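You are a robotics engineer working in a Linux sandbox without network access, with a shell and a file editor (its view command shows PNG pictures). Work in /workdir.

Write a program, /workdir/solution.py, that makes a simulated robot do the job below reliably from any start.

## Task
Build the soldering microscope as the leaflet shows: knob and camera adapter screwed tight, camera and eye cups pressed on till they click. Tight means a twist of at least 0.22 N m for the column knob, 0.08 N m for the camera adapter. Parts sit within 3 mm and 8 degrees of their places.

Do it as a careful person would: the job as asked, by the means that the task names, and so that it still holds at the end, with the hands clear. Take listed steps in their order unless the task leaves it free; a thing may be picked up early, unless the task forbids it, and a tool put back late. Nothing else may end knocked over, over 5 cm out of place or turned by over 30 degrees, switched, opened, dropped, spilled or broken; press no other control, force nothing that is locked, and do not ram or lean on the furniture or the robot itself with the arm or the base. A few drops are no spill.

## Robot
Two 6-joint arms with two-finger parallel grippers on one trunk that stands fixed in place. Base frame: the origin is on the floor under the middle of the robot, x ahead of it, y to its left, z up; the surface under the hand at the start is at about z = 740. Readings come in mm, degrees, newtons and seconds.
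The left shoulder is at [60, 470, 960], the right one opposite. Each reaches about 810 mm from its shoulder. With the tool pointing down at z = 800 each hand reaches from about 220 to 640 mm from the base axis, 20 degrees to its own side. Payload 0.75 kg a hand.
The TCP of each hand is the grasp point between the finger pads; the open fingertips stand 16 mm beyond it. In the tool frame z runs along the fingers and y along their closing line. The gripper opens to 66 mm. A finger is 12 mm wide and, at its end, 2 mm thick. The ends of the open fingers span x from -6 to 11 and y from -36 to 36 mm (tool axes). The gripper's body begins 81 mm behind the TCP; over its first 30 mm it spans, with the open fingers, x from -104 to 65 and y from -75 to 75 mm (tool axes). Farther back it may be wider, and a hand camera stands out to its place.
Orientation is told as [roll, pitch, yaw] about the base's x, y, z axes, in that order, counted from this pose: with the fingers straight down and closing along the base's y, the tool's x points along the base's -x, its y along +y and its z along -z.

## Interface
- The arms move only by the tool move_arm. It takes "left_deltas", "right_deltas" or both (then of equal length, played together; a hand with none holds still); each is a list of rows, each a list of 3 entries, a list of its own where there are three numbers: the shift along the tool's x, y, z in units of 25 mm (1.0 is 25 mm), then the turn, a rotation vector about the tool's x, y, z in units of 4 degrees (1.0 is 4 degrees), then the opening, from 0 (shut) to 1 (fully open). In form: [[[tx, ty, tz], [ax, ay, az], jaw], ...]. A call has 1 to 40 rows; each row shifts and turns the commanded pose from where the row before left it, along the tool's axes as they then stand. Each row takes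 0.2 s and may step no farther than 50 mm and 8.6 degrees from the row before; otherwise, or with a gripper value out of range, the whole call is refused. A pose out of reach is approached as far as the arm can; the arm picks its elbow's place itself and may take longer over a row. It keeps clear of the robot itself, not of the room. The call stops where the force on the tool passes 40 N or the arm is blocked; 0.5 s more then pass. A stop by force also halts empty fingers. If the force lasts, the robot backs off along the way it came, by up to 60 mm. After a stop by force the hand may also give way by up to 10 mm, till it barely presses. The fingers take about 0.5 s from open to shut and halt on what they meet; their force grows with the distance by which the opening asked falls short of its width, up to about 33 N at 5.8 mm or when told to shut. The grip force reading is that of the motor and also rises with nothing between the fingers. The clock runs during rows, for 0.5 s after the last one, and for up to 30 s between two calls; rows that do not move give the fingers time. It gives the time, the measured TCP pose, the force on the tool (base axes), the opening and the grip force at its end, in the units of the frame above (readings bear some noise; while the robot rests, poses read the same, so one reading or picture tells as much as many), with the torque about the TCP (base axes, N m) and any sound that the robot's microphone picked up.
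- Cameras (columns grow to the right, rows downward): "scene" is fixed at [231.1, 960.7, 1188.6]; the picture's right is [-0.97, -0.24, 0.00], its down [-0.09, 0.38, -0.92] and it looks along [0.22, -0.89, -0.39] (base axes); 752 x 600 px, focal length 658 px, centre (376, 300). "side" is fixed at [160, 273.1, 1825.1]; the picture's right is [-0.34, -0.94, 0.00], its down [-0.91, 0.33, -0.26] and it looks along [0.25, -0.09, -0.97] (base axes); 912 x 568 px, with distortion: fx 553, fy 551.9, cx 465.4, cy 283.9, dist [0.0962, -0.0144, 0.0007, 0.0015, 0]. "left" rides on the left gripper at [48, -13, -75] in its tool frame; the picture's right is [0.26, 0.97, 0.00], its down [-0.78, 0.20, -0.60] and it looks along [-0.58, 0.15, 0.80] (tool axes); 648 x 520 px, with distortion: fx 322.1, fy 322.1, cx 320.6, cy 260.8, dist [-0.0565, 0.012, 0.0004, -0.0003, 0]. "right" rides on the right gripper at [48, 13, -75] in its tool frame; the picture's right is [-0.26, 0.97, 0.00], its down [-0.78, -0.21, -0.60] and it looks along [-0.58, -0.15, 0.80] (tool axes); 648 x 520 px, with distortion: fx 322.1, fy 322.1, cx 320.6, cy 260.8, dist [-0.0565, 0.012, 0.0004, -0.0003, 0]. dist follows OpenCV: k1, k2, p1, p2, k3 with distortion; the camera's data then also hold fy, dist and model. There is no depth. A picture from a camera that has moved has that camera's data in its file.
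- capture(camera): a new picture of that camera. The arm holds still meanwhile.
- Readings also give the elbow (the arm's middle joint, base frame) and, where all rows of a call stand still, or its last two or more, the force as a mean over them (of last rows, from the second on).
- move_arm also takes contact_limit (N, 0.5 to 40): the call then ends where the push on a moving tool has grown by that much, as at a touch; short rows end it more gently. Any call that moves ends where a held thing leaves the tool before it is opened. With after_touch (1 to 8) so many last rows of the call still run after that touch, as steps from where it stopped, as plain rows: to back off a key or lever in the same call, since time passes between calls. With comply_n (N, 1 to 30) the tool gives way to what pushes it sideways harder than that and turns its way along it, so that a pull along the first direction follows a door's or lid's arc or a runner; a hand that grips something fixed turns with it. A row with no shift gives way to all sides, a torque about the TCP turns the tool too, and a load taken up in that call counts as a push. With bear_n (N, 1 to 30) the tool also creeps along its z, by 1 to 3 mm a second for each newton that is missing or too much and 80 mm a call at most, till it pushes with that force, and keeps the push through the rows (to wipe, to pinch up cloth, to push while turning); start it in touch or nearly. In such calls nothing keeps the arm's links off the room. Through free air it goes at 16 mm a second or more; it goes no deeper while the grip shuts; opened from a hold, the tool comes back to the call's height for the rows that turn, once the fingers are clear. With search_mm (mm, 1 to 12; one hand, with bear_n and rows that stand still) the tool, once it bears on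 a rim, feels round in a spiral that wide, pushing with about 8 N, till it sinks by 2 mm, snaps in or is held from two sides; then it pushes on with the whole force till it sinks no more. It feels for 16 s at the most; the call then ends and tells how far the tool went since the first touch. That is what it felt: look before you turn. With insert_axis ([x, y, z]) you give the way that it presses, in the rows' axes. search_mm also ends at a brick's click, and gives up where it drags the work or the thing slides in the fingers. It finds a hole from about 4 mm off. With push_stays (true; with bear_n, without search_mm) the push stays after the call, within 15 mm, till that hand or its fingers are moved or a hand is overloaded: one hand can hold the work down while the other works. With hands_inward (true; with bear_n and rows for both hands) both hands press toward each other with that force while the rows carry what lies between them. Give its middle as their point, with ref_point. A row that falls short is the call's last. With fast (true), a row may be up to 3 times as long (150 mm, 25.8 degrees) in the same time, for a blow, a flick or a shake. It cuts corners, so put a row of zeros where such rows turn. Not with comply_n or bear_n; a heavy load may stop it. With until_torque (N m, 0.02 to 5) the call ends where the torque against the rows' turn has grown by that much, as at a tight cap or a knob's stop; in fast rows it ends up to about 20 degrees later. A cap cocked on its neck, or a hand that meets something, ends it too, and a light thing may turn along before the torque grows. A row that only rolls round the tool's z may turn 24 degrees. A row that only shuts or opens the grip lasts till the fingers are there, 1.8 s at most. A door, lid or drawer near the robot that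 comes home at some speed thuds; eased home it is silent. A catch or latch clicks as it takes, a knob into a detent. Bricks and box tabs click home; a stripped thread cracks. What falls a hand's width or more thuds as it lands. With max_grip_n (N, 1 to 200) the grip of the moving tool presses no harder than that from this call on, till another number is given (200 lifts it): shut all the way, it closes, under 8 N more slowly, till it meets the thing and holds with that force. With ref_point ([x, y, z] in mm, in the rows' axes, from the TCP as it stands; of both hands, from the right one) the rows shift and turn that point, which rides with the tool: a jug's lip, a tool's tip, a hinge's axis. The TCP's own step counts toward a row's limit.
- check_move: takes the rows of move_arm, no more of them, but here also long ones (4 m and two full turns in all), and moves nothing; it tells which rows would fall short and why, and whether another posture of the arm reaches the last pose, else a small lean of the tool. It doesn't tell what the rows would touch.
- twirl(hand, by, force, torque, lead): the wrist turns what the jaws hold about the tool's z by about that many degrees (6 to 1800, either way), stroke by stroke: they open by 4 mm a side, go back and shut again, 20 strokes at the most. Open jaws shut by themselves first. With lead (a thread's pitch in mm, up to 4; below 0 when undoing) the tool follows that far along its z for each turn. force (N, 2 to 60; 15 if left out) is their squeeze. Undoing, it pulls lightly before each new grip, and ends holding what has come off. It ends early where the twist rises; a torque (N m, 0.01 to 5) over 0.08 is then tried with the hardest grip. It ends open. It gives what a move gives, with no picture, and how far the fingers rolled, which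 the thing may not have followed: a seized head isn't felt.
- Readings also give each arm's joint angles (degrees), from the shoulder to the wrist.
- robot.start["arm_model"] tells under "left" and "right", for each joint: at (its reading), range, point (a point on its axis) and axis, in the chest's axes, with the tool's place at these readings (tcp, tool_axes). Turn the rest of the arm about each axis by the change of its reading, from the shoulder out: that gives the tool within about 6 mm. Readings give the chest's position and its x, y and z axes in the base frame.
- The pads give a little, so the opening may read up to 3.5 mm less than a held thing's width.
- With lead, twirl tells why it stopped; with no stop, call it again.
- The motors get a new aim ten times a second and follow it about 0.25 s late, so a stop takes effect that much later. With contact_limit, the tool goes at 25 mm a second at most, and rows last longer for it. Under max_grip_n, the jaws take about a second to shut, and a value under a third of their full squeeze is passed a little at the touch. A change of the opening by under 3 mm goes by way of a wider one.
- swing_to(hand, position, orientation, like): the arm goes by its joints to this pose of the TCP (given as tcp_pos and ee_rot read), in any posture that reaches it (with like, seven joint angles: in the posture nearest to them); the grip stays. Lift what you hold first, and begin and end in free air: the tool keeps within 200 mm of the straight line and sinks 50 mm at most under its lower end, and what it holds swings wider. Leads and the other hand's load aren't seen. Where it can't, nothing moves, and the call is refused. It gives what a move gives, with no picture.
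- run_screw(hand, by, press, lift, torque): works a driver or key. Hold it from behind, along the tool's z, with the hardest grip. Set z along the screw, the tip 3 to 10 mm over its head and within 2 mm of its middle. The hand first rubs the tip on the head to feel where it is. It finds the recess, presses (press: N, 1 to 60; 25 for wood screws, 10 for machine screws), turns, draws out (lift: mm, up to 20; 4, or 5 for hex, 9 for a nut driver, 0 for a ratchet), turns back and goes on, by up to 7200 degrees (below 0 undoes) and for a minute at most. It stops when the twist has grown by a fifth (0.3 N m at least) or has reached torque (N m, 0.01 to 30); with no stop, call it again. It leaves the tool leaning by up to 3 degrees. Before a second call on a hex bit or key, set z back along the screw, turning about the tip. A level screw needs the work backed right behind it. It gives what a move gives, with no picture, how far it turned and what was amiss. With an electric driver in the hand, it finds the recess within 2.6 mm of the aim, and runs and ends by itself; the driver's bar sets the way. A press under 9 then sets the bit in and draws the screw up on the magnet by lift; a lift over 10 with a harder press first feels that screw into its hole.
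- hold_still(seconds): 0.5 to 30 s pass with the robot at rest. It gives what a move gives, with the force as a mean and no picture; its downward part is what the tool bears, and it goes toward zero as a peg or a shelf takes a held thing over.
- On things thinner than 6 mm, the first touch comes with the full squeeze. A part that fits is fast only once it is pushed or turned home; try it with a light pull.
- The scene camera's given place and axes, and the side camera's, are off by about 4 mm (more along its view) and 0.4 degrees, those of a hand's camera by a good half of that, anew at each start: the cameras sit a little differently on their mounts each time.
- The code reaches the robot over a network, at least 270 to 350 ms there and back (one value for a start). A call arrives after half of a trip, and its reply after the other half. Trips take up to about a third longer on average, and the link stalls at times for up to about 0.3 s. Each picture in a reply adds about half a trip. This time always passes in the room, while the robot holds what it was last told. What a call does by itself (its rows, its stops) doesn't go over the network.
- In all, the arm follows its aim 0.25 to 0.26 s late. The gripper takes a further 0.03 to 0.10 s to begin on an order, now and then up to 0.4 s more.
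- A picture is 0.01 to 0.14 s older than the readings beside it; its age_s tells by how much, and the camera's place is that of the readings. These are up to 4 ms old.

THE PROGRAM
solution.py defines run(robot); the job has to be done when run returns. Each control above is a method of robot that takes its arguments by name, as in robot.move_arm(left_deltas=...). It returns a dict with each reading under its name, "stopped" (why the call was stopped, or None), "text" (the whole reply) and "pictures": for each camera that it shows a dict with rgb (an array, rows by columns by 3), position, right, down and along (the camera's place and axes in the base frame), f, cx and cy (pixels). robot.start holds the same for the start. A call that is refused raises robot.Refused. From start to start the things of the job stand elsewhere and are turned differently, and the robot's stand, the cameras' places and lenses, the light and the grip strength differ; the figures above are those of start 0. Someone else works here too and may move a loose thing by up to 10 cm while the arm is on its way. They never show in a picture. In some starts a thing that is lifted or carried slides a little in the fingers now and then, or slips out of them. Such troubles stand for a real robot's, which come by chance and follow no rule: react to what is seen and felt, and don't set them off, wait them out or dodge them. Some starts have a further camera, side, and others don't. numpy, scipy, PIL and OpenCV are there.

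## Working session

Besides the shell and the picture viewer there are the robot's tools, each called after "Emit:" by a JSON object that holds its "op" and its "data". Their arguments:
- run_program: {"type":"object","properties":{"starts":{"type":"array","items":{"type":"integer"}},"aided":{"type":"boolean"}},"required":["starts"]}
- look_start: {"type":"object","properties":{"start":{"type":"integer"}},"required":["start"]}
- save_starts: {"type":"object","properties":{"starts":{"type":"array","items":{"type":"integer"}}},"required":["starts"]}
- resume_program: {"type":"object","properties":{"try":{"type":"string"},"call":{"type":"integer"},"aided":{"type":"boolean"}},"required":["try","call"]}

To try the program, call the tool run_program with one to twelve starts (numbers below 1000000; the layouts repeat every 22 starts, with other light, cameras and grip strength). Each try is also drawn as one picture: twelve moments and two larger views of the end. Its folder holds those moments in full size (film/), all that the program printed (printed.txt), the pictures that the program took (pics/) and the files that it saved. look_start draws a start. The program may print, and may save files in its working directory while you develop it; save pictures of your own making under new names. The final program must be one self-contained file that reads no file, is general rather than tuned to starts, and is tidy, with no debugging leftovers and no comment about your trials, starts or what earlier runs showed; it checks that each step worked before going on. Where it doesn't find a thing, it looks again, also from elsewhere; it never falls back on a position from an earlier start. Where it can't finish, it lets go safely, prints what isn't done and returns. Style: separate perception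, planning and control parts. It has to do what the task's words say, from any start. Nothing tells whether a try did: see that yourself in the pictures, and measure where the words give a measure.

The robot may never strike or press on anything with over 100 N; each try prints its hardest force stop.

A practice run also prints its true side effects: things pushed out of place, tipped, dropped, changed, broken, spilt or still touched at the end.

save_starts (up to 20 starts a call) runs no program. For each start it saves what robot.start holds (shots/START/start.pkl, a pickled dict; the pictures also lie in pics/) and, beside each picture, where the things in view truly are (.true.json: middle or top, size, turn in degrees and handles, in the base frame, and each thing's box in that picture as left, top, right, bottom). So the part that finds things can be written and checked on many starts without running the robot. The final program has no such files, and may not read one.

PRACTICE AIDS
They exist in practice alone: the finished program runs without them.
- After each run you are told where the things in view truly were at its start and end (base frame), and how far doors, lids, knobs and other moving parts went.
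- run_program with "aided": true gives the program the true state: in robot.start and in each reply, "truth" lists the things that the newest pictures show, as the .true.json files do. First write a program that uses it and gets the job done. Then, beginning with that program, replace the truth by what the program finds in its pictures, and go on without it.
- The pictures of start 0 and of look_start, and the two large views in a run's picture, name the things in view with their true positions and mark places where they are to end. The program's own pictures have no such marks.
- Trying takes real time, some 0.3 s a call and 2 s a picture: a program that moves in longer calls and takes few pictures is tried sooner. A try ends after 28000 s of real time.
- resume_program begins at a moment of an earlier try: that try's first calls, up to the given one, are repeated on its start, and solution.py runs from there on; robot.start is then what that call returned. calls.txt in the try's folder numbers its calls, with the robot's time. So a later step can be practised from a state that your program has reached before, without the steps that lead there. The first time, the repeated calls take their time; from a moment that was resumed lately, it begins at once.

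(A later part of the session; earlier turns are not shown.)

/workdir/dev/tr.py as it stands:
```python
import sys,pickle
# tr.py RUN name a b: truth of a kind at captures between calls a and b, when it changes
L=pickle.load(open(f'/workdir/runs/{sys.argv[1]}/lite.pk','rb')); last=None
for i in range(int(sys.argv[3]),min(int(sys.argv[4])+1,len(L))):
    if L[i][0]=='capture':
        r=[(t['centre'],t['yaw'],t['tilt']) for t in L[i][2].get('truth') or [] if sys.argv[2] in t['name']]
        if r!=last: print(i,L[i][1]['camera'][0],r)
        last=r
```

View /workdir/view/a.png

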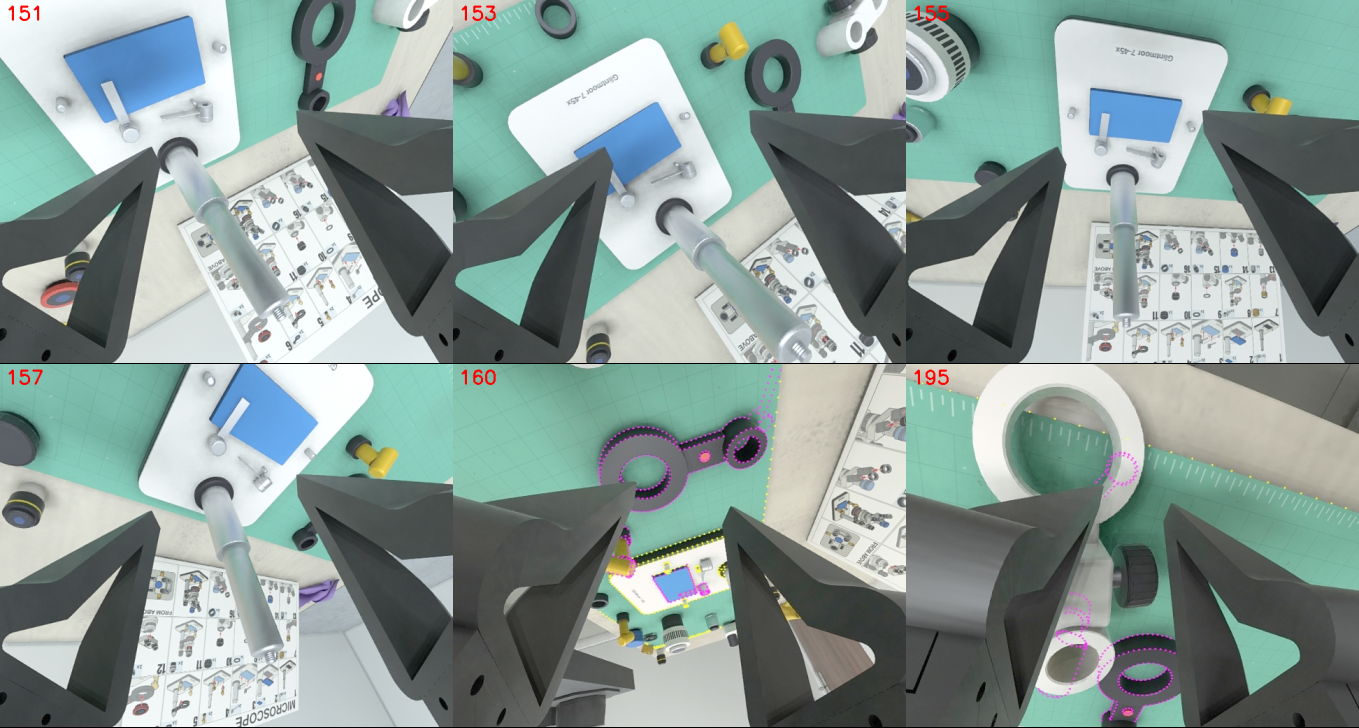

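```bash
cd /workdir && sed -n '1,/^class Guess/p' src/d_detect.py; cat dev/fd.py; grep -n "def ground_height" -A8 src/b_models.py; grep -n "^CLIP" -A6 src/b_models.py
```

```text
# ======================================================================================
# Perception: finding the mat and the parts
# ======================================================================================


def is_green(colours):
    r, g, b = np.moveaxis(colours, -1, 0)
    return (g > 1.35 * r) & (g > 1.03 * b) & (g < 1.7 * b) & (g > 45)


def table_grid(spacing, z):
    """Points over the part of the table that the arms can reach: (x, y, 3)."""
    x, y = np.meshgrid(np.arange(190, 900, spacing), np.arange(-880, 760, spacing), indexing="ij")
    return np.stack([x, y, np.full(x.shape, z)], -1).astype(float)


def find_mat(views):
    """Pose of the mat, and so of the stand on it, from the green in some views; None if there is too little."""
    spacing = 5.0
    grid = table_grid(spacing, TABLE_Z + MAT_TOP)
    votes = np.zeros(grid.shape[:2], np.float32)
    for view in views:
        uv = view.project(grid)
        colours = sample(view.image, uv)
        votes += view.inside(uv) * np.where(is_green(colours), 1.0, -1.0 * (colours.sum(-1) > 300))
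    axis = np.arange(-450, 451, spacing)
    around = np.stack(np.meshgrid(axis, axis, indexing="ij"), -1)
    best = (40000 / spacing ** 2, None)
    for yaw in np.arange(-40, 40.1, 2):
        x, y = np.moveaxis(around @ rot_z(yaw)[:2, :2], -1, 0)
        shape = (x > MAT_X[0]) & (x < MAT_X[1]) & (np.abs(y) < MAT_Y) & ~((x > -87) & (x < 131) & (np.abs(y) < 84))
        score = cv2.filter2D(votes, -1, shape.astype(np.float32), borderType=cv2.BORDER_CONSTANT)
        if score.max() > best[0]:
            best = (score.max(), pose(grid.reshape(-1, 3)[score.argmax()] - MAT_TOP * UP, rot_z(yaw)))
    return best[1]


GROUND, DARK, PALE, BLUISH, YELLOWISH, REDDISH, PURPLISH, ODD = PAINTS = range(8)
PAINT_OF = {GREEN: GROUND, WOOD: GROUND, BROWN: GROUND, BLACK: DARK, GLASS: DARK, NAVY: DARK, WHITE: PALE,
            BLUE: BLUISH, YELLOW: YELLOWISH, BRASS: YELLOWISH, RED: REDDISH}
# Mean and deviation of the logarithms of brightness, of red over green and of red over blue.
SHADES = ((GROUND, (4.76, -0.59, -0.44), (0.24, 0.06, 0.05)), (GROUND, (5.10, 0.03, 0.11), (0.22, 0.03, 0.022)),
          (DARK, (3.98, -0.03, -0.09), (0.25, 0.06, 0.06)), (DARK, (3.40, -0.28, -0.20), (0.40, 0.22, 0.18)),
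          (PALE, (5.48, 0.00, 0.00), (0.15, 0.03, 0.025)), (PALE, (4.90, -0.08, -0.04), (0.28, 0.08, 0.06)),
          (BLUISH, (4.40, -0.65, -1.20), (0.45, 0.16, 0.20)), (YELLOWISH, (4.30, 0.00, 0.85), (0.50, 0.25, 0.25)),
          (YELLOWISH, (4.60, 0.27, 1.50), (0.45, 0.14, 0.35)), (REDDISH, (4.40, 0.85, 0.95), (0.40, 0.22, 0.22)),
          (PURPLISH, (4.20, 0.35, -0.40), (0.45, 0.15, 0.15)), (ODD, (4.40, -0.20, -0.10), (1.20, 1.50, 1.50)))


def paint_shares(colours):
    """The probability of each paint (first axis) for each colour."""
    r, g, b = (np.log(channel + 8, dtype=np.float32) for channel in np.moveaxis(colours, -1, 0))
    features, shares = ((r + g + b) / 3, r - g, r - b), np.zeros((len(PAINTS),) + r.shape, np.float32)
    for paint, means, deviations in SHADES:
        distance = sum(((feature - mean) / deviation) ** 2 for feature, mean, deviation in zip(features, means, deviations))
        shares[paint] += np.exp(-0.5 * np.minimum(distance, 60)) / math.prod(deviations)
    return shares / shares.sum(0)


def paints_hit(solid, piece, normal):
    """The paint that rays met on a solid; that of mirrors is odd."""
    on_top = np.einsum("ni,ni->n", normal, solid.frames[piece, :3, 2]) > 0.9
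    tops, sides = (np.array([PAINT_OF.get(tuple(colour), ODD) for colour in colours]) for colours in (solid.tops, solid.sides))
    return np.where(on_top, tops[piece], sides[piece])


class Evidence:
    """What each place of a view says for or against a yet unknown thing of each paint being there.

    Votes lie on a pinhole grid of half the picture's resolution; what is known to be there, on one of a quarter.
    """

    def __init__(self, view, world, without=()):
        self.view, self.focal, self.half = view, view.focal[0] / 2, (view.size * 0.135).astype(int) * 2
        x, y = np.meshgrid(*(np.arange(-half, half) + 0.5 for half in self.half))
        rays = np.stack([x, y, np.full(x.shape, self.focal)], -1) @ view.pose[:3, :3].T
        uv = view.project(view.eye + rays)
        colours = sample(cv2.GaussianBlur(view.image, (3, 3), 0.7), uv)
        self.rays = unit(rays[::2, ::2] + rays[1::2, 1::2]).astype(np.float32)
        blocked = np.isfinite(view.blocked_depth(self.rays.reshape(-1, 3))).reshape(self.rays.shape[:2])
        blocked = cv2.dilate((blocked | ~view.inside(uv[::2, ::2], 1)).astype(np.uint8), np.ones((3, 3)))
        self.depth = np.where(blocked, 0, np.inf).astype(np.float32)
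        x, y, _ = np.moveaxis(apply(inverse(world.mat.pose), view.eye + self.rays * (
            (TABLE_Z - view.eye[2]) / np.minimum(self.rays[..., 2:], -1e-3))), -1, 0)
        on_bench = (x > BENCH_X[0]) & (x < BENCH_X[1]) & (np.abs(y) < BENCH_Y) & (self.depth > 0)
        self.known = np.repeat(~on_bench[None], len(PAINTS), 0)
        self.known[GROUND], self.known[ODD], self.shares = True, False, None
        for thing in world.things():
            if thing is not world.mat and thing not in without:
                self.explain(thing.solid, thing is world.leaflet)
        for solid in world.clutter:
            self.explain(solid)
        bare = on_bench & np.isinf(self.depth)
        expected = np.where((ground_height(x, y) > 0)[bare, None], GREEN, WOOD)
        gain = np.median(colours[::2, ::2][bare] / expected, 0) if bare.sum() > 300 else view.gain
        self.shares = (paint_shares(colours / gain) * 100).astype(np.uint8)
        self.votes = np.zeros((len(PAINTS), 2 * self.half[1] + 1, 2 * self.half[0]), np.int8)
        self.count_votes(0, len(self.depth))

    def count_votes(self, first, last):
        known = self.known[:, first:last].repeat(2, 1).repeat(2, 2)
        shares = self.shares[:, 2 * first:2 * last].astype(np.float32)
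        against = shares * (known * np.float32(0.9) + np.float32(0.35))
        votes = shares * ~known - (against.sum(0) - against)
        votes[ODD] = np.maximum(votes[PALE], 0.45 * votes[DARK])
        self.votes[:, 2 * first:2 * last] = votes

    def explain(self, solid, patterned=False):
        """Takes in that a solid is there: it hides what lies behind it, and its paints say nothing new."""
        centre = solid.frames[:, :3, 3].mean(0)
        radius = (np.linalg.norm(solid.frames[:, :3, 3] - centre, axis=1) + solid.reach).max()
        towards = (centre - self.view.eye).astype(np.float32)
        near = self.rays @ towards > math.sqrt(max(towards @ towards - radius ** 2, 0))
        if not near.any():
            return
        depth, piece, normal = solid.cast(self.view.eye, self.rays[near].astype(float))
        self.depth[near] = np.minimum(self.depth[near], depth * (self.rays[near] @ self.view.pose[:3, 2]))
        paints, shown = paints_hit(solid, piece, normal), np.zeros(near.shape, np.uint8)
        for paint in PAINTS[DARK:ODD]:
            shown[near] = (patterned | (paints == ODD) | (paints == paint)) & (piece >= 0)
            self.known[paint] |= cv2.dilate(shown, np.ones((3, 3))) > 0
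        if self.shares is not None:
            rows = np.nonzero(near.any(1))[0]
            self.count_votes(max(rows[0] - 1, 0), min(rows[-1] + 2, len(near)))

    def cells(self, x, y, z):
        """Cells of the votes for points in the camera's frame; hidden points get a cell without votes, -1."""
        scale = np.float32(self.focal) / np.maximum(z, 1)
        column, row = (np.clip(p * scale + np.float32(half), 0, 2 * half - 1).astype(np.int32) for p, half in zip((x, y), self.half))
        shown = (z < self.depth.take((row >> 1) * int(self.half[0]) + (column >> 1))) & (z > 20)
        return (row * int(2 * self.half[0]) + column + 1) * shown - 1

    def cells_at(self, points):
        T = inverse(self.view.pose).astype(np.float32)
        return self.cells(*(T[:3, :3] @ points.reshape(-1, 3).T.astype(np.float32) + T[:3, 3:])).reshape(points.shape[:-1])

    def weight(self, points):
        """How much the view counts at some places: it goes with the pixels that a thing there covers."""
        return np.minimum((self.focal * 2 / np.linalg.norm(points - self.view.eye, axis=-1)) ** 2, 2.0)


class Looks:
    """How a kind at rest looks from above: for each direction, visible points, their paints and the area they fill.

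    Mirrors that face the ground look like it, and are left out.
    """

    def __init__(self, kind, rest, count=90):
        self.kind, self.rest, self.is_upright = kind, rest, rest[2, 2] > 0.99
        self.turns_matter = not (kind.is_round and abs(rest[2, 2]) > 0.99)
        self.directions = np.array([rot_z(137.5 * k) @ [math.sqrt(1 - z * z), 0, z] for k, z in enumerate(np.linspace(0.99, 0.2, 40))])
        centred = pose(-rest @ kind.middle, rest)
        solid, skin = kind.solid.placed(centred), apply(centred, kind.skin)
        cloud, points, paints, areas = np.c_[np.arange(600) / 600, np.arange(600) * 0.618034 % 1], [], [], []
        for direction in self.directions:
            axes, eye = swing(UP, direction)[:, :2], direction * 8 * kind.radius
            low, size = (skin @ axes).min(0), np.ptp(skin @ axes, axis=0)
            rays = unit((low + cloud * size) @ axes.T - eye)
            depth, piece, normal = solid.cast(eye, rays)
            paint, reflected = paints_hit(solid, piece, normal), 2 * (normal @ direction) * normal[:, 2] - direction[2]
            hits = np.nonzero((piece >= 0) & ((paint != ODD) | (reflected > -0.1)))[0]
            chosen = hits[np.linspace(0, len(hits) - 1, count).astype(int)]
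            points.append((eye + rays[chosen] * depth[chosen, None]).T)
            paints.append(paint[chosen])
            areas.append(size.prod() * len(hits) / len(cloud))
        self.points, self.paints, self.areas = np.array(points, np.float32), np.array(paints), np.array(areas)
        self.feet = skin[np.argsort(skin[:, 2])[:len(skin) // 2:math.ceil(len(skin) / 500)]]

    def facing(self, directions):
        return (directions @ self.directions.T).argmax(-1)


@functools.cache
def looks_of(kind):
    return [Looks(kind, rest) for rest in kind.rests]


class Guess:
from c import *
# fd.py RUN [kind] : reruns the finder on the survey of a run, and lists the rival guesses
run=sys.argv[1]; d='/workdir/runs/'+run; s=int(run.split('start')[1])
os.makedirs('/tmp/fd',exist_ok=True); os.chdir('/tmp/fd')
b=Builder(Replay(d)); L._ns['note']=lambda *a:None
old=Finder.fit
def fit(s,g):
    old(s,g)
    if len(sys.argv)>2 and sys.argv[2] in g.kind.name: print('   ',g.kind.name,apply(g.fitted,g.kind.middle).round(),g.fitted[:3,2],f'score {g.score:.0f} share {g.share:.2f} support {g.support:.2f} worth {g.worth:.0f}')
Finder.fit=fit
t0=time.time(); b.shop.take_stock(); T=truth(s)
for t in b.world.parts:
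    if t.pose is None: print('MISSING',t.kind.name); continue
    c=[x for x in T if t.kind.name in x['name']]
    if c and t.kind is not CAMERA:
        x=min(c,key=lambda x:norm(x['centre']-t.middle)); tilt=angle_between(t.pose[:3,2],UP)
        if t.kind.reversible: tilt=min(tilt,180-tilt); x['tilt']=min(x['tilt'],180-x['tilt'])
        if norm(x['centre']-t.middle)>7 or abs(tilt-x['tilt'])>12: print('OFF',t.kind.name,t.middle-x['centre'],round(tilt),x['tilt'])
print(run,'cpu',round(time.time()-t0))
217:def ground_height(x, y):
218-    """Height of the bench, the mat or the stand's base at places in the mat's frame."""
219-    on_mat = (x > MAT_X[0]) & (x < MAT_X[1]) & (np.abs(y) < MAT_Y)
220-    return np.where((x > BASE_X[0]) & (x < BASE_X[1]) & (np.abs(y) < BASE_Y), BASE_TOP, MAT_TOP * on_mat)
221-
222-
223-class Thing:
224-    """A thing in the room; cov is that of a twist about its middle, None if its pose is certain."""
225-
97:CLIP = Kind("stage clip", tube(7, 0, 10, MIRROR, 3) + tube(7.9, 9.7, 15.3, MIRROR, top=GREY) + tube(6.9, 14, 16.3, MIRROR)
98-            + box((-46.1, -4), (-4.4, 4.4), (5.6, 6.4), MIRROR), period=360)
99-LAMP_HEAD = {"at": (3.2, 0, 50.4), "turn": rot_y(118.4)}
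100-LAMP = Kind("spot lamp", tube(12.8, 0, 15.6, BLACK, 4.6) + tube(8.9, 15.6, 43.6, YELLOW)
101-            + drum(9.9, -15.6, 14.8, YELLOW, (2, 1), **LAMP_HEAD) + tube(8.5, 14.8, 14.85, MIRROR, **LAMP_HEAD), period=360)
102-RING_LIGHT = Kind("ring light", tube(42, 0.5, 15.4, BLACK, 23.9) + tube(19.9, 0, 23.6, BLACK, 12.7, at=(COLUMN_X, 0, 0))
103-                  + box((36, 83), (-13.7, 13.7), (0.5, 11.5), BLACK) + disc(5.1, 11.5, RED, 60.6),
```

```bash
cd /workdir && sed -n '/^class Edges/,/^class Calibration/p' src/c_vision.py
```

```text
class Edges:
    """Points on the visible edges of a solid in a view, with the contrast expected across them."""

    def __init__(self, view, solid, others, step=4.0, limit=260):
        sizes = np.linalg.norm(solid.frames[:, :3, 3] - view.eye, axis=1) / view.focal[0]
        piece, place, tangent = solid.outline(view.eye, np.maximum(step * sizes, 1.0))
        points = solid.points_at(piece, place)
        uv = view.project(points)
        keep = np.nonzero(view.inside(uv))[0]
        piece, place, points, uv = piece[keep], place[keep], points[keep], uv[keep]
        contour = ~solid.is_box[piece] & (tangent[keep, 2] == 1)
        tangent = np.einsum("nij,nj->ni", solid.frames[piece, :3, :3], tangent[keep])
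        sight = points - view.eye
        depth = np.linalg.norm(sight, axis=1)
        across = np.cross(unit(sight), tangent)
        clear = np.linalg.norm(across, axis=1) > 0.2
        across = unit(across)
        pixel = (depth / view.focal[0])[:, None]
        behind = pose(0.8 * unit(solid.frames[:, :3, 3].mean(0) - view.eye))
        scene = Solid.union([solid, Solid.union(others).placed(behind)])
        rays = unit(np.concatenate([sight + across * pixel * k for k in (-0.1, 0.1, -1.6, 1.6)]))
        hit, which, normal, colour = (a.reshape(4, len(points), *a.shape[1:]) for a in view.shade(scene, rays))
        own = (which[:2] >= 0) & (which[:2] < len(solid)) & (hit[:2] < depth + 4 * np.sqrt(pixel[:, 0]))
        jump = np.abs(np.minimum(hit[0], 1e5) - np.minimum(hit[1], 1e5)) > 1.5
        crease = np.einsum("ni,ni->n", normal[0], normal[1]) < 0.8
        painted = np.nan_to_num(np.abs(colour[0] - colour[1]).sum(1)) > 30
        painted |= np.isnan(colour[0, :, 0]) != np.isnan(colour[1, :, 0])
        in_sight = (hit[:2] > depth - 1.2) | (contour & (which[:2] == piece))
        clear &= own.any(0) & in_sight.all(0) & (jump | crease | painted)
        clear &= hit[2:].min(0) > depth - 25
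        for k in (-3.0, 3.0):
            clear &= view.blocked_depth(unit(sight + across * pixel * k)) > depth + 1.0
        contrast = colour[3] - colour[2]
        clear &= ~(np.linalg.norm(contrast, axis=1) < 7)
        keep = np.nonzero(clear)[0]
        keep = keep[np.unique(np.round(uv[keep] / 1.5), axis=0, return_index=True)[1]]
        keep = np.sort(keep)[np.linspace(0, len(keep) - 1, min(limit, len(keep))).astype(int)]
        self.piece, self.place = piece[keep], place[keep]
        self.set_points(view, points[keep], tangent[keep], across[keep], np.nan_to_num(contrast[keep]))

    def set_points(self, view, points, tangent, across, contrast):
        self.points, self.uv, self.contrast = points, view.project(points), contrast
        self.sure = np.linalg.norm(contrast, axis=1) > 55
        self.normal = unit(view.project(points + 0.2 * tangent) - self.uv)[:, ::-1] * [1, -1]
        self.normal *= np.sign((self.normal * (view.project(points + 0.2 * across) - self.uv)).sum(1))[:, None]

    def __len__(self):
        return len(self.points)

    def response(self, gradient):
        """How well gradients (points, places, colour) answer to the expected contrast."""
        length = np.linalg.norm(gradient, axis=2)
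        along = np.einsum("npc,nc->np", gradient, unit(self.contrast))
        return np.where(self.sure[:, None], np.maximum(1.5 * along - 0.5 * length, 0), 0.8 * length)

    def match(self, view, reach):
        """Offset (pixels) along each normal of the best edge in reach, its weight, and its brighter side."""
        steps = np.arange(-math.ceil(reach) - 2, math.ceil(reach) + 2.1, 0.5)
        line = self.uv[:, None] + self.normal[:, None] * steps[:, None]
        run = (self.normal[:, ::-1] * [1, -1])[:, None]
        profile = sum(sample(view.image, line + k * run) for k in (-1, 0, 1)) / 3
        gradient = profile[:, 3:] - profile[:, :-3]
        steps = (steps[3:] + steps[:-3]) / 2
        response = self.response(gradient)
        middle = response[:, 1:-1]
        peak = (middle >= response[:, :-2]) & (middle > response[:, 2:])
        strength = middle / (middle + 14.0)
        score = peak * strength ** 2 * np.exp(-0.5 * (steps[1:-1] / reach) ** 2)
        rows, best = np.arange(len(self)), score.argmax(1)
        before, top, after = (response[rows, best + k] for k in range(3))
        offset = steps[best + 1] + 0.25 * (before - after) / np.minimum(before - 2 * top + after, -1e-6)
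        weight = np.where((score[rows, best] > 0) & (top > 5), strength[rows, best], 0.0)
        return offset, weight, np.sign(gradient[rows, best + 1].sum(1))

    def best_shift(self, view, reach, rolls=(0.0,)):
        """Score, shift of the picture (pixels) and roll about the edges' middle that match best."""
        step = max(1.0, reach / 14)
        image = cv2.GaussianBlur(view.image, (0, 0), 0.6 * step)
        axis = np.arange(-reach, reach + 0.1, step)
        shifts = np.stack(np.meshgrid(axis, axis), -1).reshape(-1, 2)
        middle, best = self.uv.mean(0), (-1.0, shifts[0], 0.0)
        for roll in rolls:
            turn = rot_z(roll)[:2, :2]
            places = ((self.uv - middle) @ turn.T + middle)[:, None] + shifts
            across = (self.normal @ turn.T * step)[:, None]
            response = self.response(sample(image, places + across) - sample(image, places - across))
            score = (response / (response + 35.0) * view.inside(places, 1)).mean(0)
            score *= 1 - 0.12 * (shifts ** 2).sum(1) / reach ** 2
            best = max(best, (score.max(), shifts[score.argmax()], roll), key=lambda entry: entry[0])
        return best

    def gradient(self, view):
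        """Change of each point's place across its edge (pixels) with its place in space."""
        moved = view.project(self.points[:, None] + 0.05 * np.eye(3))
        return np.einsum("nkc,nc->nk", moved - self.uv[:, None], self.normal) / 0.05


def twist_rows(gradient, points, origin):
    """Change of the edges' places with a twist about origin."""
    return np.c_[gradient, np.radians(np.cross(points - origin, gradient))]


class JoinedEdges(Edges):
    """An even choice of points from several sets of edges."""

    def __init__(self, sets, limit=220):
        total = sum(len(edges) for edges in sets)
        keep = np.linspace(0, total - 1, min(limit, total)).astype(int)
        for name in ("points", "uv", "normal", "contrast", "sure"):
            setattr(self, name, np.concatenate([getattr(edges, name) for edges in sets])[keep])


class FingerEdges(Edges):
    """The straight contours of the hand's own fingers, for a view whose pose is in the tool frame."""

    def __init__(self, view, opening):
        lines = ((TIP_FRONT, TIP_BACK, np.linspace(0.2, 0.8, 8)), (TIP_BACK, BACK_EDGE, np.linspace(0.04, 1, 30)),
                 (TIP_FRONT, FRONT_EDGE, np.linspace(0.05, 0.9, 24)))
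        points = both_fingers(np.concatenate([a + np.outer(run, b - a) for a, b, run in lines]), opening)
        tangent = both_fingers(np.concatenate([np.tile(unit(b - a), (len(run), 1)) for a, b, run in lines]), 0)
        inside = both_fingers(np.tile([4.0, 2.0, 5.0], (len(points) // 2, 1)), opening)
        self.set_points(view, points, tangent, unit(points - inside), np.full(points.shape, 100.0))


def robust_step(rows, offsets, weights, scales, information, pull):
    """Least squares that discounts far offsets, with a prior given as information and its pull."""
    step = np.zeros(len(pull))
    for share in (1.0, 0.7, 0.5):
        weighted = rows * (weights / (1 + ((offsets - rows @ step) / (share * scales)) ** 2) ** 2)[:, None]
        total = information + rows.T @ weighted
        step = np.linalg.solve(total, pull + weighted.T @ offsets)
    return step, total


def fit_mount(hand, sights):
    """Pose of a hand's camera in the tool frame, from (view, opening) pairs that show its fingers."""
    mount, information = nominal_mount(hand), np.linalg.inv(spread(2.5, 0.25))
    for reach in (0, 12, 8, 5, 3, 2, 2):
        blocks = []
        for view, opening in sights:
            kept, view.pose = view.pose, mount
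            edges = FingerEdges(view, opening)
            if reach:
                offset, weight, _ = edges.match(view, reach)
            else:
                offset, weight = edges.normal @ edges.best_shift(view, 26)[1], 0.01
            rows = -twist_rows(edges.gradient(view), edges.points, view.eye)
            blocks.append((rows, offset, weight * view.inside(edges.uv)))
            view.pose = kept
        pull = information @ twist_between(mount, nominal_mount(hand))
        rows, offsets, weights = (np.concatenate(column) for column in zip(*blocks))
        mount = nudged(mount, robust_step(rows, offsets, weights, reach or 60, information, pull)[0])
    return mount


class Fit:
    """Adjusts cameras and uncertain things till the things' edges lie on those of the pictures.

    A carried thing rides with the first view's camera, and a seated thing with what bears it.
    """

    def __init__(self, views, things, world, carried=None):
        self.views, self.things, self.world, self.carried = views, things, world, carried
        self.movers = [m for m in list(views) + list(things) if m.cov is not None]
        count = 6 * len(self.movers)
        self.prior, self.moved = np.eye(count + len(views)) / 0.2 ** 2, np.zeros(count + len(views))
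        for mover in self.movers:
            self.prior[self.slot(mover), self.slot(mover)] = np.linalg.inv(mover.cov)
        self.cov = np.linalg.inv(self.prior)
        self.tallies = []

    def slot(self, mover):
        index = 6 * self.movers.index(mover)
        return slice(index, index + 6)

    def cov_of(self, mover):
        return self.cov[self.slot(mover), self.slot(mover)]

    def sightings(self):
        """For each thing in each view: its edges and their change with the unknowns."""
        found = []
        for thing in self.things:
            solid, others = thing.solid, self.world.solids(without=[thing])
            for view in self.views:
                if view.inside(view.project(apply(thing.pose, thing.kind.skin[::5]))).any():
                    edges = Edges(view, solid, others)
                    if len(edges) > 8:
                        gradient, rows = edges.gradient(view), np.zeros((len(edges), len(self.moved)))
                        if view.cov is not None:
                            rows[:, self.slot(view)] = -twist_rows(gradient, edges.points, view.eye)
                        if thing is self.carried:
                            rows[:, self.slot(self.views[0])] += twist_rows(gradient, edges.points, self.views[0].eye)
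                        for mover in thing.stack:
                            if mover in self.movers:
                                rows[:, self.slot(mover)] = twist_rows(gradient, edges.points, mover.middle)
                        found.append((view, thing, edges, rows))
        return found

    def doubt(self, rows):
        """How far (pixels) edges may lie from where they are expected."""
        return 3.5 * math.sqrt(np.einsum("ni,ij,nj->n", rows, self.cov, rows).mean())

    def solve(self, blocks):
        rows, offsets, weights, scales = (np.concatenate([np.broadcast_to(b[k], b[0].shape[:1 + (k == 0)]) for b in blocks])
                                          for k in range(4))
        step, information = robust_step(rows, offsets, weights, scales, self.prior, -self.prior @ self.moved)
        self.cov = np.linalg.inv(information)
        self.moved[:6 * len(self.movers)] += step[:6 * len(self.movers)]
        for mover in reversed(self.movers):
            before = mover.pose
            mover.nudge(step[self.slot(mover)])
            if self.carried is not None and mover is self.views[0]:
                self.carried.pose = mover.pose @ inverse(before) @ self.carried.pose
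        return step

    def shift_roughly(self, groups):
        """Moves each group of sightings of one view as a whole to where it matches best."""
        blocks = []
        for group in groups:
            view, rows = group[0][0], np.concatenate([entry[3] for entry in group])
            reach = min(self.doubt(rows), 60.0)
            if reach > 4:
                rolls = np.arange(-6, 6.1, 2) if reach > 25 and group[0][1].cov is None else (0.0,)
                chosen = JoinedEdges([entry[2] for entry in group])
                _, shift, roll = chosen.best_shift(view, reach, rolls)
                edges = JoinedEdges([entry[2] for entry in group], len(rows))
                motion = (edges.uv - chosen.uv.mean(0)) @ (rot_z(roll)[:2, :2].T - np.eye(2)) + shift
                blocks.append((rows, (edges.normal * motion).sum(1), 4 / len(rows) / max(1.5, reach / 12) ** 2, 1e3))
        if blocks:
            self.solve(blocks)
        return bool(blocks)

    def run(self, rough=True):
        found = self.sightings()
        if rough:
            groups = [[s for s in found if s[0] is view and s[1].cov is None] for view in self.views]
            if self.shift_roughly([group for group in groups if group]):
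                found = self.sightings()
            if self.shift_roughly([[s] for s in found if s[1].cov is not None]):
                found = self.sightings()
        reaches = {(view, thing): min(self.doubt(rows) + 1, 12.0) for view, thing, _, rows in found}
        for round_ in range(7):
            if not found:
                break
            blocks = []
            for view, thing, edges, rows in found:
                reach = max(reaches.get((view, thing), 2.0) * 0.65 ** round_, 2.0)
                offset, weight, brighter = edges.match(view, reach)
                rows[:, 6 * len(self.movers) + self.views.index(view)] = -brighter
                noise = math.hypot(0.5, 0.12 / view.pixel_size(thing.middle))
                blocks.append((rows, offset, weight * min(1.0, 70 / len(edges)) / noise ** 2, reach))
            step = self.solve(blocks)
            change = max(np.abs(block[0] @ step).mean() for block in blocks)
            if round_ == 6 or (round_ > 0 and change < 0.35 and max(block[3] for block in blocks) < 3):
                self.judge(found, blocks, step)
                break
            found = self.sightings()
        return self

    def judge(self, found, blocks, step):
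        for (view, thing, _, _), (rows, offset, weight, _) in zip(found, blocks):
            close = np.abs(offset - rows @ step) < max(1.0, 0.45 / view.pixel_size(thing.middle))
            self.tallies.append((view, thing, (close & (weight > 0)).sum(), len(offset)))

    def tally(self, things, views=None):
        """How many edge points of some things were found in some views, and how many were expected."""
        counts = [entry[2:] for entry in self.tallies if entry[1] in things and entry[0] in (views or self.views)]
        return np.sum(counts + [(0, 0)], 0)

    def support(self, thing, views=None):
        """The share of a thing's edge points that were found."""
        found, expected = self.tally([thing], views)
        return found / max(expected, 1)

    def misses(self, thing, views=None, share=0.35):
        """Whether a thing should show well in the views, but does not."""
        found, expected = self.tally([thing], views)
        return expected > 25 and found < share * expected


def best_place(thing, places, cov, views, world):
    """Fits a thing from each of some poses and leaves it at the best; returns the support that it has there."""
    kept, trials = [(view, view.pose) for view in views], []
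    for place in places:
        thing.move_to(place)
        thing.allow(cov)
        found, expected = Fit(views, [thing], world).run().tally([thing])
        trials.append((found / (expected + 10), thing.pose))
        for view, where in kept:
            view.pose = where
    support, place = max(trials, key=lambda trial: trial[0])
    thing.move_to(place)
    return support


def has_swung(thing, fit):
    """Looks whether a seated part that a fit did not find has turned on its seat, and if so leaves it there."""
    (found, expected), where = fit.tally([thing]), thing.pose
    if thing.kind not in SWINGING or expected < 100 or found > 0.4 * expected:
        return False
    places = [thing.swung(side * turn) for side in (1, -1) for turn in (5, 12, 21, 32, 45)]
    support = best_place(thing, places, spread(0.3, (0.2, 0.2, 3.0)), fit.views, fit.world)
    note("SWUNG?", thing.kind.name, found / expected, support, yaw_of(inverse(where) @ thing.pose))
    if support < 0.6:
        thing.move_to(where)
    return support >= 0.6


def keep_what_shows(fit, things, before):
    """Leaves things, bearers first, as fitted if they showed well, and else as they were before on what bears them."""
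    def shows(thing):
        return fit.support(thing) > (0.68 if thing.seated and thing.kind.is_round else 0.5) or any(map(shows, thing.riders))

    for thing in things:
        if not shows(thing):
            thing.pose = (thing.bearer.pose @ inverse(before[thing.bearer]) if thing.seated else pose()) @ before[thing]
        if thing.seated:
            thing.settle()


class Hold:
    """A thing between the fingers: its pose in the tool frame as last seen, and as it came to rest there."""

    FIRM, SLIPPED = spread((0.9, 0.4, 0.9), (0.8, 1.5, 0.8)), spread((4, 0.6, 4), (2.5, 5, 2.5))

    def __init__(self, thing, place, contact):
        self.thing, self.place, self.rest, self.contact = thing, place, place, contact

    def ready(self, tool):
        """Readies the thing for a fit in which it has not slipped."""
        self.thing.pose = tool @ self.rest
        self.thing.cov = moved_cov(self.FIRM, tool @ pose(self.contact), self.thing.middle)

    def has_slipped(self, fit, mount):
        """Whether a slide, or a turn about the closing line, explains the views of a fit clearly better."""
        thing, views = self.thing, fit.views
        kept = [(mover, mover.pose, mover.cov) for mover in (thing, *views)]
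        found, expected = fit.tally([thing])
        least_support = best = found / (expected + 4) + 0.1
        tool = views[0].pose @ inverse(mount)
        grip = tool @ pose(self.contact)
        for pivot in (0, 9, -9, 18, -18, 28, -28, 40, -40):
            if best > (0.88 if pivot == 0 else 0.72):
                break
            for view, where, _ in kept[1:]:
                view.pose, view.cov = where, fit.cov_of(view)
            thing.pose = turned_about(tool @ self.place, grip[:3, 3], rot_vec(pivot * grip[:3, 1]))
            thing.cov = moved_cov(self.SLIPPED, grip, thing.middle)
            found, expected = Fit(views, [thing], fit.world, thing).run().tally([thing])
            if found / (expected + 4) > max(best, 0.55):
                best, self.rest = found / (expected + 4), mount @ inverse(views[0].pose) @ thing.pose
        for mover, where, cov in kept:
            mover.pose, mover.cov = where, cov
        if best > least_support:
            note("SLIP", f"{least_support - 0.1:.2f} {best:.2f}", twist_between(self.place @ pose(thing.kind.middle), self.rest @ pose(thing.kind.middle)))
        return best > least_support

    def take_in(self, fit, mount):
        if fit.support(self.thing) > 0.4:
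            self.place = mount @ inverse(fit.views[0].pose) @ self.thing.pose


class Calibration:
```

```bash
cd /workdir && sed -n '/DONE 7 /,/DONE 9/p' runs/030_start16/notes.txt | cut -c1-200 | grep -v -E '^[0-9]+ (in|shut) '; python dev/tr.py 030_start16 focus 380 520; cat runs/030_start16/times.txt | awk '{printf "%s %s %s; ",$1,$2,$4}'
```

```text
415 DONE 7 spacer sleeve
415 == focus arm left False 37.4 3.0
418 inspect T( -1 -1 -0)[242/260 bg 163/176] eyepiece [0 0] zoom body [0 0] eyepiece [0 0]
421 inspect T( -2 -1  0)[226/260 bg 419/466 | 239/260 bg 188/205]
425 held T( -3 -1 -0)[201/260 bg 459/500] (0.1 -0.5 0.0 -0.3 0.1 -0.4)
428 down (0.2 0.7 0.7 0.1 -0.2 -0.5) (1.6 -0.8 -0.6)
432 inspect T( -1 -1  0)[207/260 bg 55/55] eyepiece [0 0] zoom body [0 0] eyepiece [0 0]
432 == focus arm left True 37.4 67.0
434 inspect T( -2 -0 -0)[231/260 bg 172/196] eyepiece [0 0] zoom body [0 0] eyepiece [0 0]
438 inspect T( -2 -0 -0)[182/260 bg 53/53 | 230/260 bg 173/196]
442 held T( -2 -0  0)[153/256 bg 0/0] (-0.6 0.2 0.1 -0.2 -0.0 0.6)
444 above T( -2 -1 -1)[171/254 bg 0/0] (-3.2 0.0 26.6) h 73.4 (-1.0 0.8 0.1) F (-7.4 10.3 -4.2) 
448 hover T( -3 -0 -0)[174/258 bg 0/0 | 163/260 bg 409/519] (-0.0 -0.7 13.1) h 59.9 (0.2 -0.1 0.3) F (-1.7 2.4 -2.2) 
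451 hover T( -3 -1 -0)[171/258 bg 0/0 | 176/260 bg 395/477] (0.9 -0.1 1.1) h 47.9 (0.2 -0.2 -0.3) F (2.3 -2.7 -2.2) 
452 try (0.0 -0.0) (0.2 -0.2 -2.7) h 44.1 (-0.2 -0.3 0.2) F (-0.3 1.7 -1.6) 
453 try (0.0 0.0) (0.4 -0.4 -4.5) h 42.3 (0.1 -0.4 -0.1) F (1.9 -2.7 -1.5) 
455 look T( -2 -0  0)[170/254 bg 0/0 | 193/260 bg 320/419] (0.4 -0.3 -4.3) h 42.5 (0.2 -0.5 -0.3) F (1.9 -2.7 -1.5) 
456 slid (1.2 -0.2 -12.6) h 34.2 (-0.5 -0.8 -0.1) F (-5.1 0.5 1.4) 
459 stuck T( -2 -1 -0)[155/240 bg 0/0 | 189/260 bg 282/346] (0.2 0.4 -13.6) h 33.2 (0.1 0.5 -0.1) F (-5.9 6.0 -5.7) 
460 slid (1.4 -0.7 -19.1) h 27.7 (-0.4 -1.0 0.1) F (-2.4 1.1 2.5) 
463 stuck T( -3 -0 -0)[166/239 bg 0/0 | 185/260 bg 268/331] (0.1 0.3 -16.8) h 30.0 (0.9 0.7 0.2) F (-2.3 0.7 -8.3) 
464 slid (0.9 -0.4 -24.6) h 22.2 (-0.4 -0.8 0.0) F (-4.2 0.9 0.5) 
467 stuck T( -2 -1 -0)[142/223 bg 0/0 | 182/260 bg 213/274] (-0.1 0.8 -25.8) h 21.0 (0.5 0.8 -0.3) F (4.2 -2.4 -10.0) 
472 left T( -3  8  1)[114/260 bg 44/46 | 77/260 bg 299/418] ring:-2/1 focu:8/1 (-0.0 -0.1 -46.8) h 0.0 (-0.0 -0.0 0.1) F (7.2 -8.8 -1.5) 
475 left T( -3  8  1)[104/260 bg 341/386 | 118/260 bg 309/400] ring:-2/1 focu:8/1 (-0.0 -0.3 -46.8) h 0.0 (-0.0 -0.0 -0.2) F (4.6 -5.4 0.2) 
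478 left T( -3  8  1)[83/260 bg 427/507 | 63/260 bg 302/409] ring:-2/1 focu:8/1 (-0.1 0.1 -46.8) h 0.0 (-0.0 0.0 0.1) F (5.4 -2.4 -2.5) 
478 found (0.2 0.2 -46.2) h 0.6 (0.1 -1.2 8.1) F (5.4 -2.4 -2.5) 
478 SETBACK the focus arm does not sit right
478 == focus arm left True 37.4 77.0
482 inspect T( -3 -0  1)[233/260 bg 600/699] eyepiece [44 53] zoom body [101 118] eyepiece [47 58]
485 inspect T( -3 -0  0)[217/260 bg 245/312 | 231/260 bg 360/416]
489 held T( -3 -1  0)[224/260 bg 167/178] (-1.7 0.8 1.6 -0.7 1.6 -1.9)
490 SETBACK the left arm was stopped on its way: stopped in row 3 (left hand): the force on the tool passed its limit at 40 N (the readings are from after the stop); the commanded pose is now the meas
495 SLIP 0.60 0.73 (-0.4 -0.8 1.9 -0.1 6.4 2.2)
496 down (0.1 0.2 0.1 -0.3 -0.0 -0.1) (0.1 2.0 1.0)
500 inspect T(-55 42 32)[49/260 bg 293/343] eyepiece [0 0] eyepiece [0 0] zoom body [12 12]
500 SETBACK the focus arm is not where it was
508 searched []
508 == focus arm left False 37.4 3.0
510 inspect T( -2 -0 -1)[218/260 bg 575/651] eyepiece [0 0] zoom body [20 21] eyepiece [0 0]
513 inspect T( -2 -0 -1)[202/260 bg 246/255 | 221/260 bg 484/546]
518 held T( -3  0 -1)[215/260 bg 185/199] (0.5 0.2 0.2 -0.3 0.2 -0.1)
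521 down (1.0 -3.2 0.9 -0.3 -0.5 -0.5) (1.9 -0.2 -2.2)
525 inspect T( -3 -0 -0)[198/260 bg 304/326] eyepiece [0 0] zoom body [0 0] eyepiece [40 52]
525 == focus arm left True 37.4 67.0
527 inspect T( -2  0 -0)[232/260 bg 176/193] eyepiece [0 0] zoom body [0 0] eyepiece [0 0]
531 inspect T( -3  0 -0)[191/260 bg 56/56 | 234/260 bg 177/196]
536 SLIP 0.57 0.69 (0.0 0.2 -0.5 0.3 0.5 1.3)
536 held T( -2  0 -0)[175/252 bg 0/0] (0.0 -0.0 -0.1 0.0 0.1 -0.0)
538 above T( -3 -1  0)[168/249 bg 0/0] (-0.9 1.5 26.5) h 73.3 (-0.1 0.7 0.5) F (-6.4 7.7 -4.2) 
542 hover T( -3 -1  1)[149/248 bg 0/0 | 189/260 bg 485/591] (-1.6 -0.2 16.7) h 63.5 (-0.3 -0.6 0.4) F (1.3 -1.4 -1.8) 
545 hover T( -2 -0  0)[147/249 bg 0/0 | 181/260 bg 436/520] (-2.0 -1.1 3.1) h 49.9 (-0.3 0.0 0.0) F (2.0 -1.2 -1.5) 
546 try (0.0 -0.0) (1.1 -0.4 -1.4) h 45.4 (-0.0 -0.7 0.2) F (-1.6 0.3 2.2) 
547 try (0.0 0.0) (0.4 -0.5 -2.1) h 44.7 (0.5 -0.8 0.2) F (-3.8 3.2 1.4) 
549 look T( -2 -1  1)[150/245 bg 0/0 | 177/260 bg 418/500] (0.1 -0.2 -2.3) h 44.5 (0.6 -0.7 0.4) F (-3.8 3.2 1.4) 
550 try (-0.1 0.0) (3.2 1.0 0.6) h 47.4 (0.1 -1.1 -0.0) F (2.8 -2.3 1.1) 
551 try (0.2 0.2) (-0.1 0.1 -5.1) h 41.7 (-0.1 -0.2 0.2) F (0.9 -0.2 -1.0) 
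553 look T( -2 -0  1)[148/246 bg 0/0 | 183/260 bg 428/509] (-0.2 0.1 -5.1) h 41.7 (-0.1 -0.0 0.3) F (0.9 -0.2 -1.0) 
554 slid (0.4 0.3 -22.1) h 24.7 (-0.2 -0.3 -0.2) F (0.8 -0.3 -1.3) 
555 slid (1.2 -0.2 -31.5) h 15.3 (-0.3 -1.0 -0.2) F (-2.4 0.2 2.5) 
558 stuck T( -3 -1  0)[156/246 bg 0/0 | 177/260 bg 268/331] (-0.2 -0.0 -31.3) h 15.5 (-0.3 0.6 0.1) F (-9.3 8.8 -3.1) 
559 slid (1.1 -0.2 -33.9) h 12.9 (-0.4 -1.0 0.1) F (-3.2 2.5 2.5) 
562 stuck T( -3 -1 -0)[160/244 bg 0/0 | 180/260 bg 269/341] (0.1 0.5 -34.3) h 12.5 (0.3 0.3 -0.0) F (4.6 -5.6 -8.7) 
563 slid (0.6 -0.1 -35.2) h 11.6 (-0.3 -0.9 -0.0) F (-4.5 3.7 2.2) 
566 stuck T( -4  0 -1)[134/239 bg 0/0 | 163/260 bg 269/333] (0.0 0.1 -33.2) h 13.6 (0.3 -0.3 -0.5) F (-0.6 0.0 -8.3) 
571 left T( -3  0  0)[188/260 bg 40/40 | 134/260 bg 339/429] ring:-2/1 focu:6/1 (0.3 -0.5 -46.2) h 0.6 (-0.4 -1.4 5.2) F (7.4 -7.8 -1.6) 
571 DONE 8 focus arm
571 == column washer right False 37.4 0.0
574 inspect T( -1  0 -0)[116/137 bg 570/706] eyepiece [151 172] eye cup [ 88 128] eye cup [57 69]
577 inspect T( -2  0  0)[121/179 bg 60/63 | 115/138 bg 272/317]
582 held T( -2  0 -0)[143/190 bg 52/68] (-0.3 -0.2 -1.8 1.9 -1.5 0.0)
585 down (0.0 0.4 1.0 -0.1 0.1 0.1) (0.7 -1.6 6.9)
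589 inspect T( -2 -0  1)[142/175 bg 279/310] eyepiece [0 0] eyepiece [130 154] eye cup [0 0]
589 == column washer left True 37.4 50.0
592 inspect T( -3  0  1)[120/137 bg 465/549] eyepiece [62 75] eyepiece [75 96] eye cup [0 0]
595 inspect T( -2 -0  0)[154/180 bg 250/269 | 118/137 bg 359/420]
599 SLIP 0.75 0.87 (-1.6 -0.2 2.0 2.1 -0.5 -2.5)
599 held T( -4  0 -0)[145/160 bg 384/412] (0.1 -0.0 -0.2 0.0 -0.0 0.0)
601 above T( -3 -1  0)[166/177 bg 219/294] (-0.5 -1.4 24.4) h 27.2 (0.1 0.6 -0.2) F (-8.9 5.2 -1.8) 
605 hover T( -3 -1  0)[167/178 bg 235/334 | 48/58 bg 143/326] (0.2 -2.1 18.5) h 21.3 (-0.3 -0.4 0.0) F (-2.2 0.4 1.3) 
608 hover T( -3 -1  0)[167/178 bg 217/324 | 47/56 bg 123/308] (1.4 0.3 7.1) h 9.9 (-0.2 -0.3 0.0) F (0.6 0.0 1.7) 
609 try (0.0 -0.0) (1.4 -0.5 -2.3) h 0.5 (0.1 -0.5 0.2) F (4.8 -2.6 7.0) 
611 look T( -2 -1 -0)[133/138 bg 196/328 | 45/49 bg 99/262] (1.2 -0.5 -2.2) h 0.6 (1.3 1.1 0.2) F (4.8 -2.6 7.0) 
616 left T( -3 -1  0)[124/142 bg 198/332 | 88/100 bg 135/299] ring:-2/1 focu:13/1 (-0.2 -0.2 -2.8) h -0.0 (0.2 -1.1 -0.1) F (11.4 -7.3 0.7) 
616 DONE 9 column washer
381 r [([620.0, 461.0, 769.0], 170.0, 5)]
425 l [([617.0, 462.0, 811.0], 169.0, 5)]
427 l [([503.0, 248.0, 801.0], -30.0, 1)]
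432 l [([503.0, 247.0, 771.0], -30.0, 0)]
442 l [([501.0, 248.0, 815.0], -30.0, 1)]
444 l [([591.0, 41.0, 1002.0], -90.0, 1)]
447 l [([594.0, 39.0, 987.0], -90.0, 1)]
450 l [([595.0, 41.0, 975.0], -90.0, 1)]
454 l [([594.0, 40.0, 969.0], -90.0, 1)]
458 l [([594.0, 41.0, 961.0], -90.0, 1)]
462 l [([595.0, 40.0, 958.0], -90.0, 1)]
466 l [([594.0, 41.0, 949.0], -90.0, 1)]
471 l [([595.0, 32.0, 926.0], -82.0, 1)]
489 l [([595.0, 32.0, 940.0], -82.0, 1)]
492 l [([596.0, 32.0, 976.0], -82.0, 1)]
495 l [([465.0, 212.0, 844.0], 37.0, 88)]
500 l [([516.0, 171.0, 776.0], 98.0, 10)]
518 l [([516.0, 173.0, 818.0], 98.0, 9)]
520 l [([500.0, 248.0, 800.0], -30.0, 1)]
stock 58 281; 0done 90 434; 1done 118 543; 2done 163 713; 3done 254 1157; 4done 318 1440; 5done 352 1580; 6done 382 1689; 7done 415 1833; 8done 571 2681; 9done 616 2865; 10done 755 3866; 11done 786 3993; 12done 831 4182; 13done 1031 6640; 14done 1067 6752; 15done 1096 6868; 16done 1127 6992; 
```

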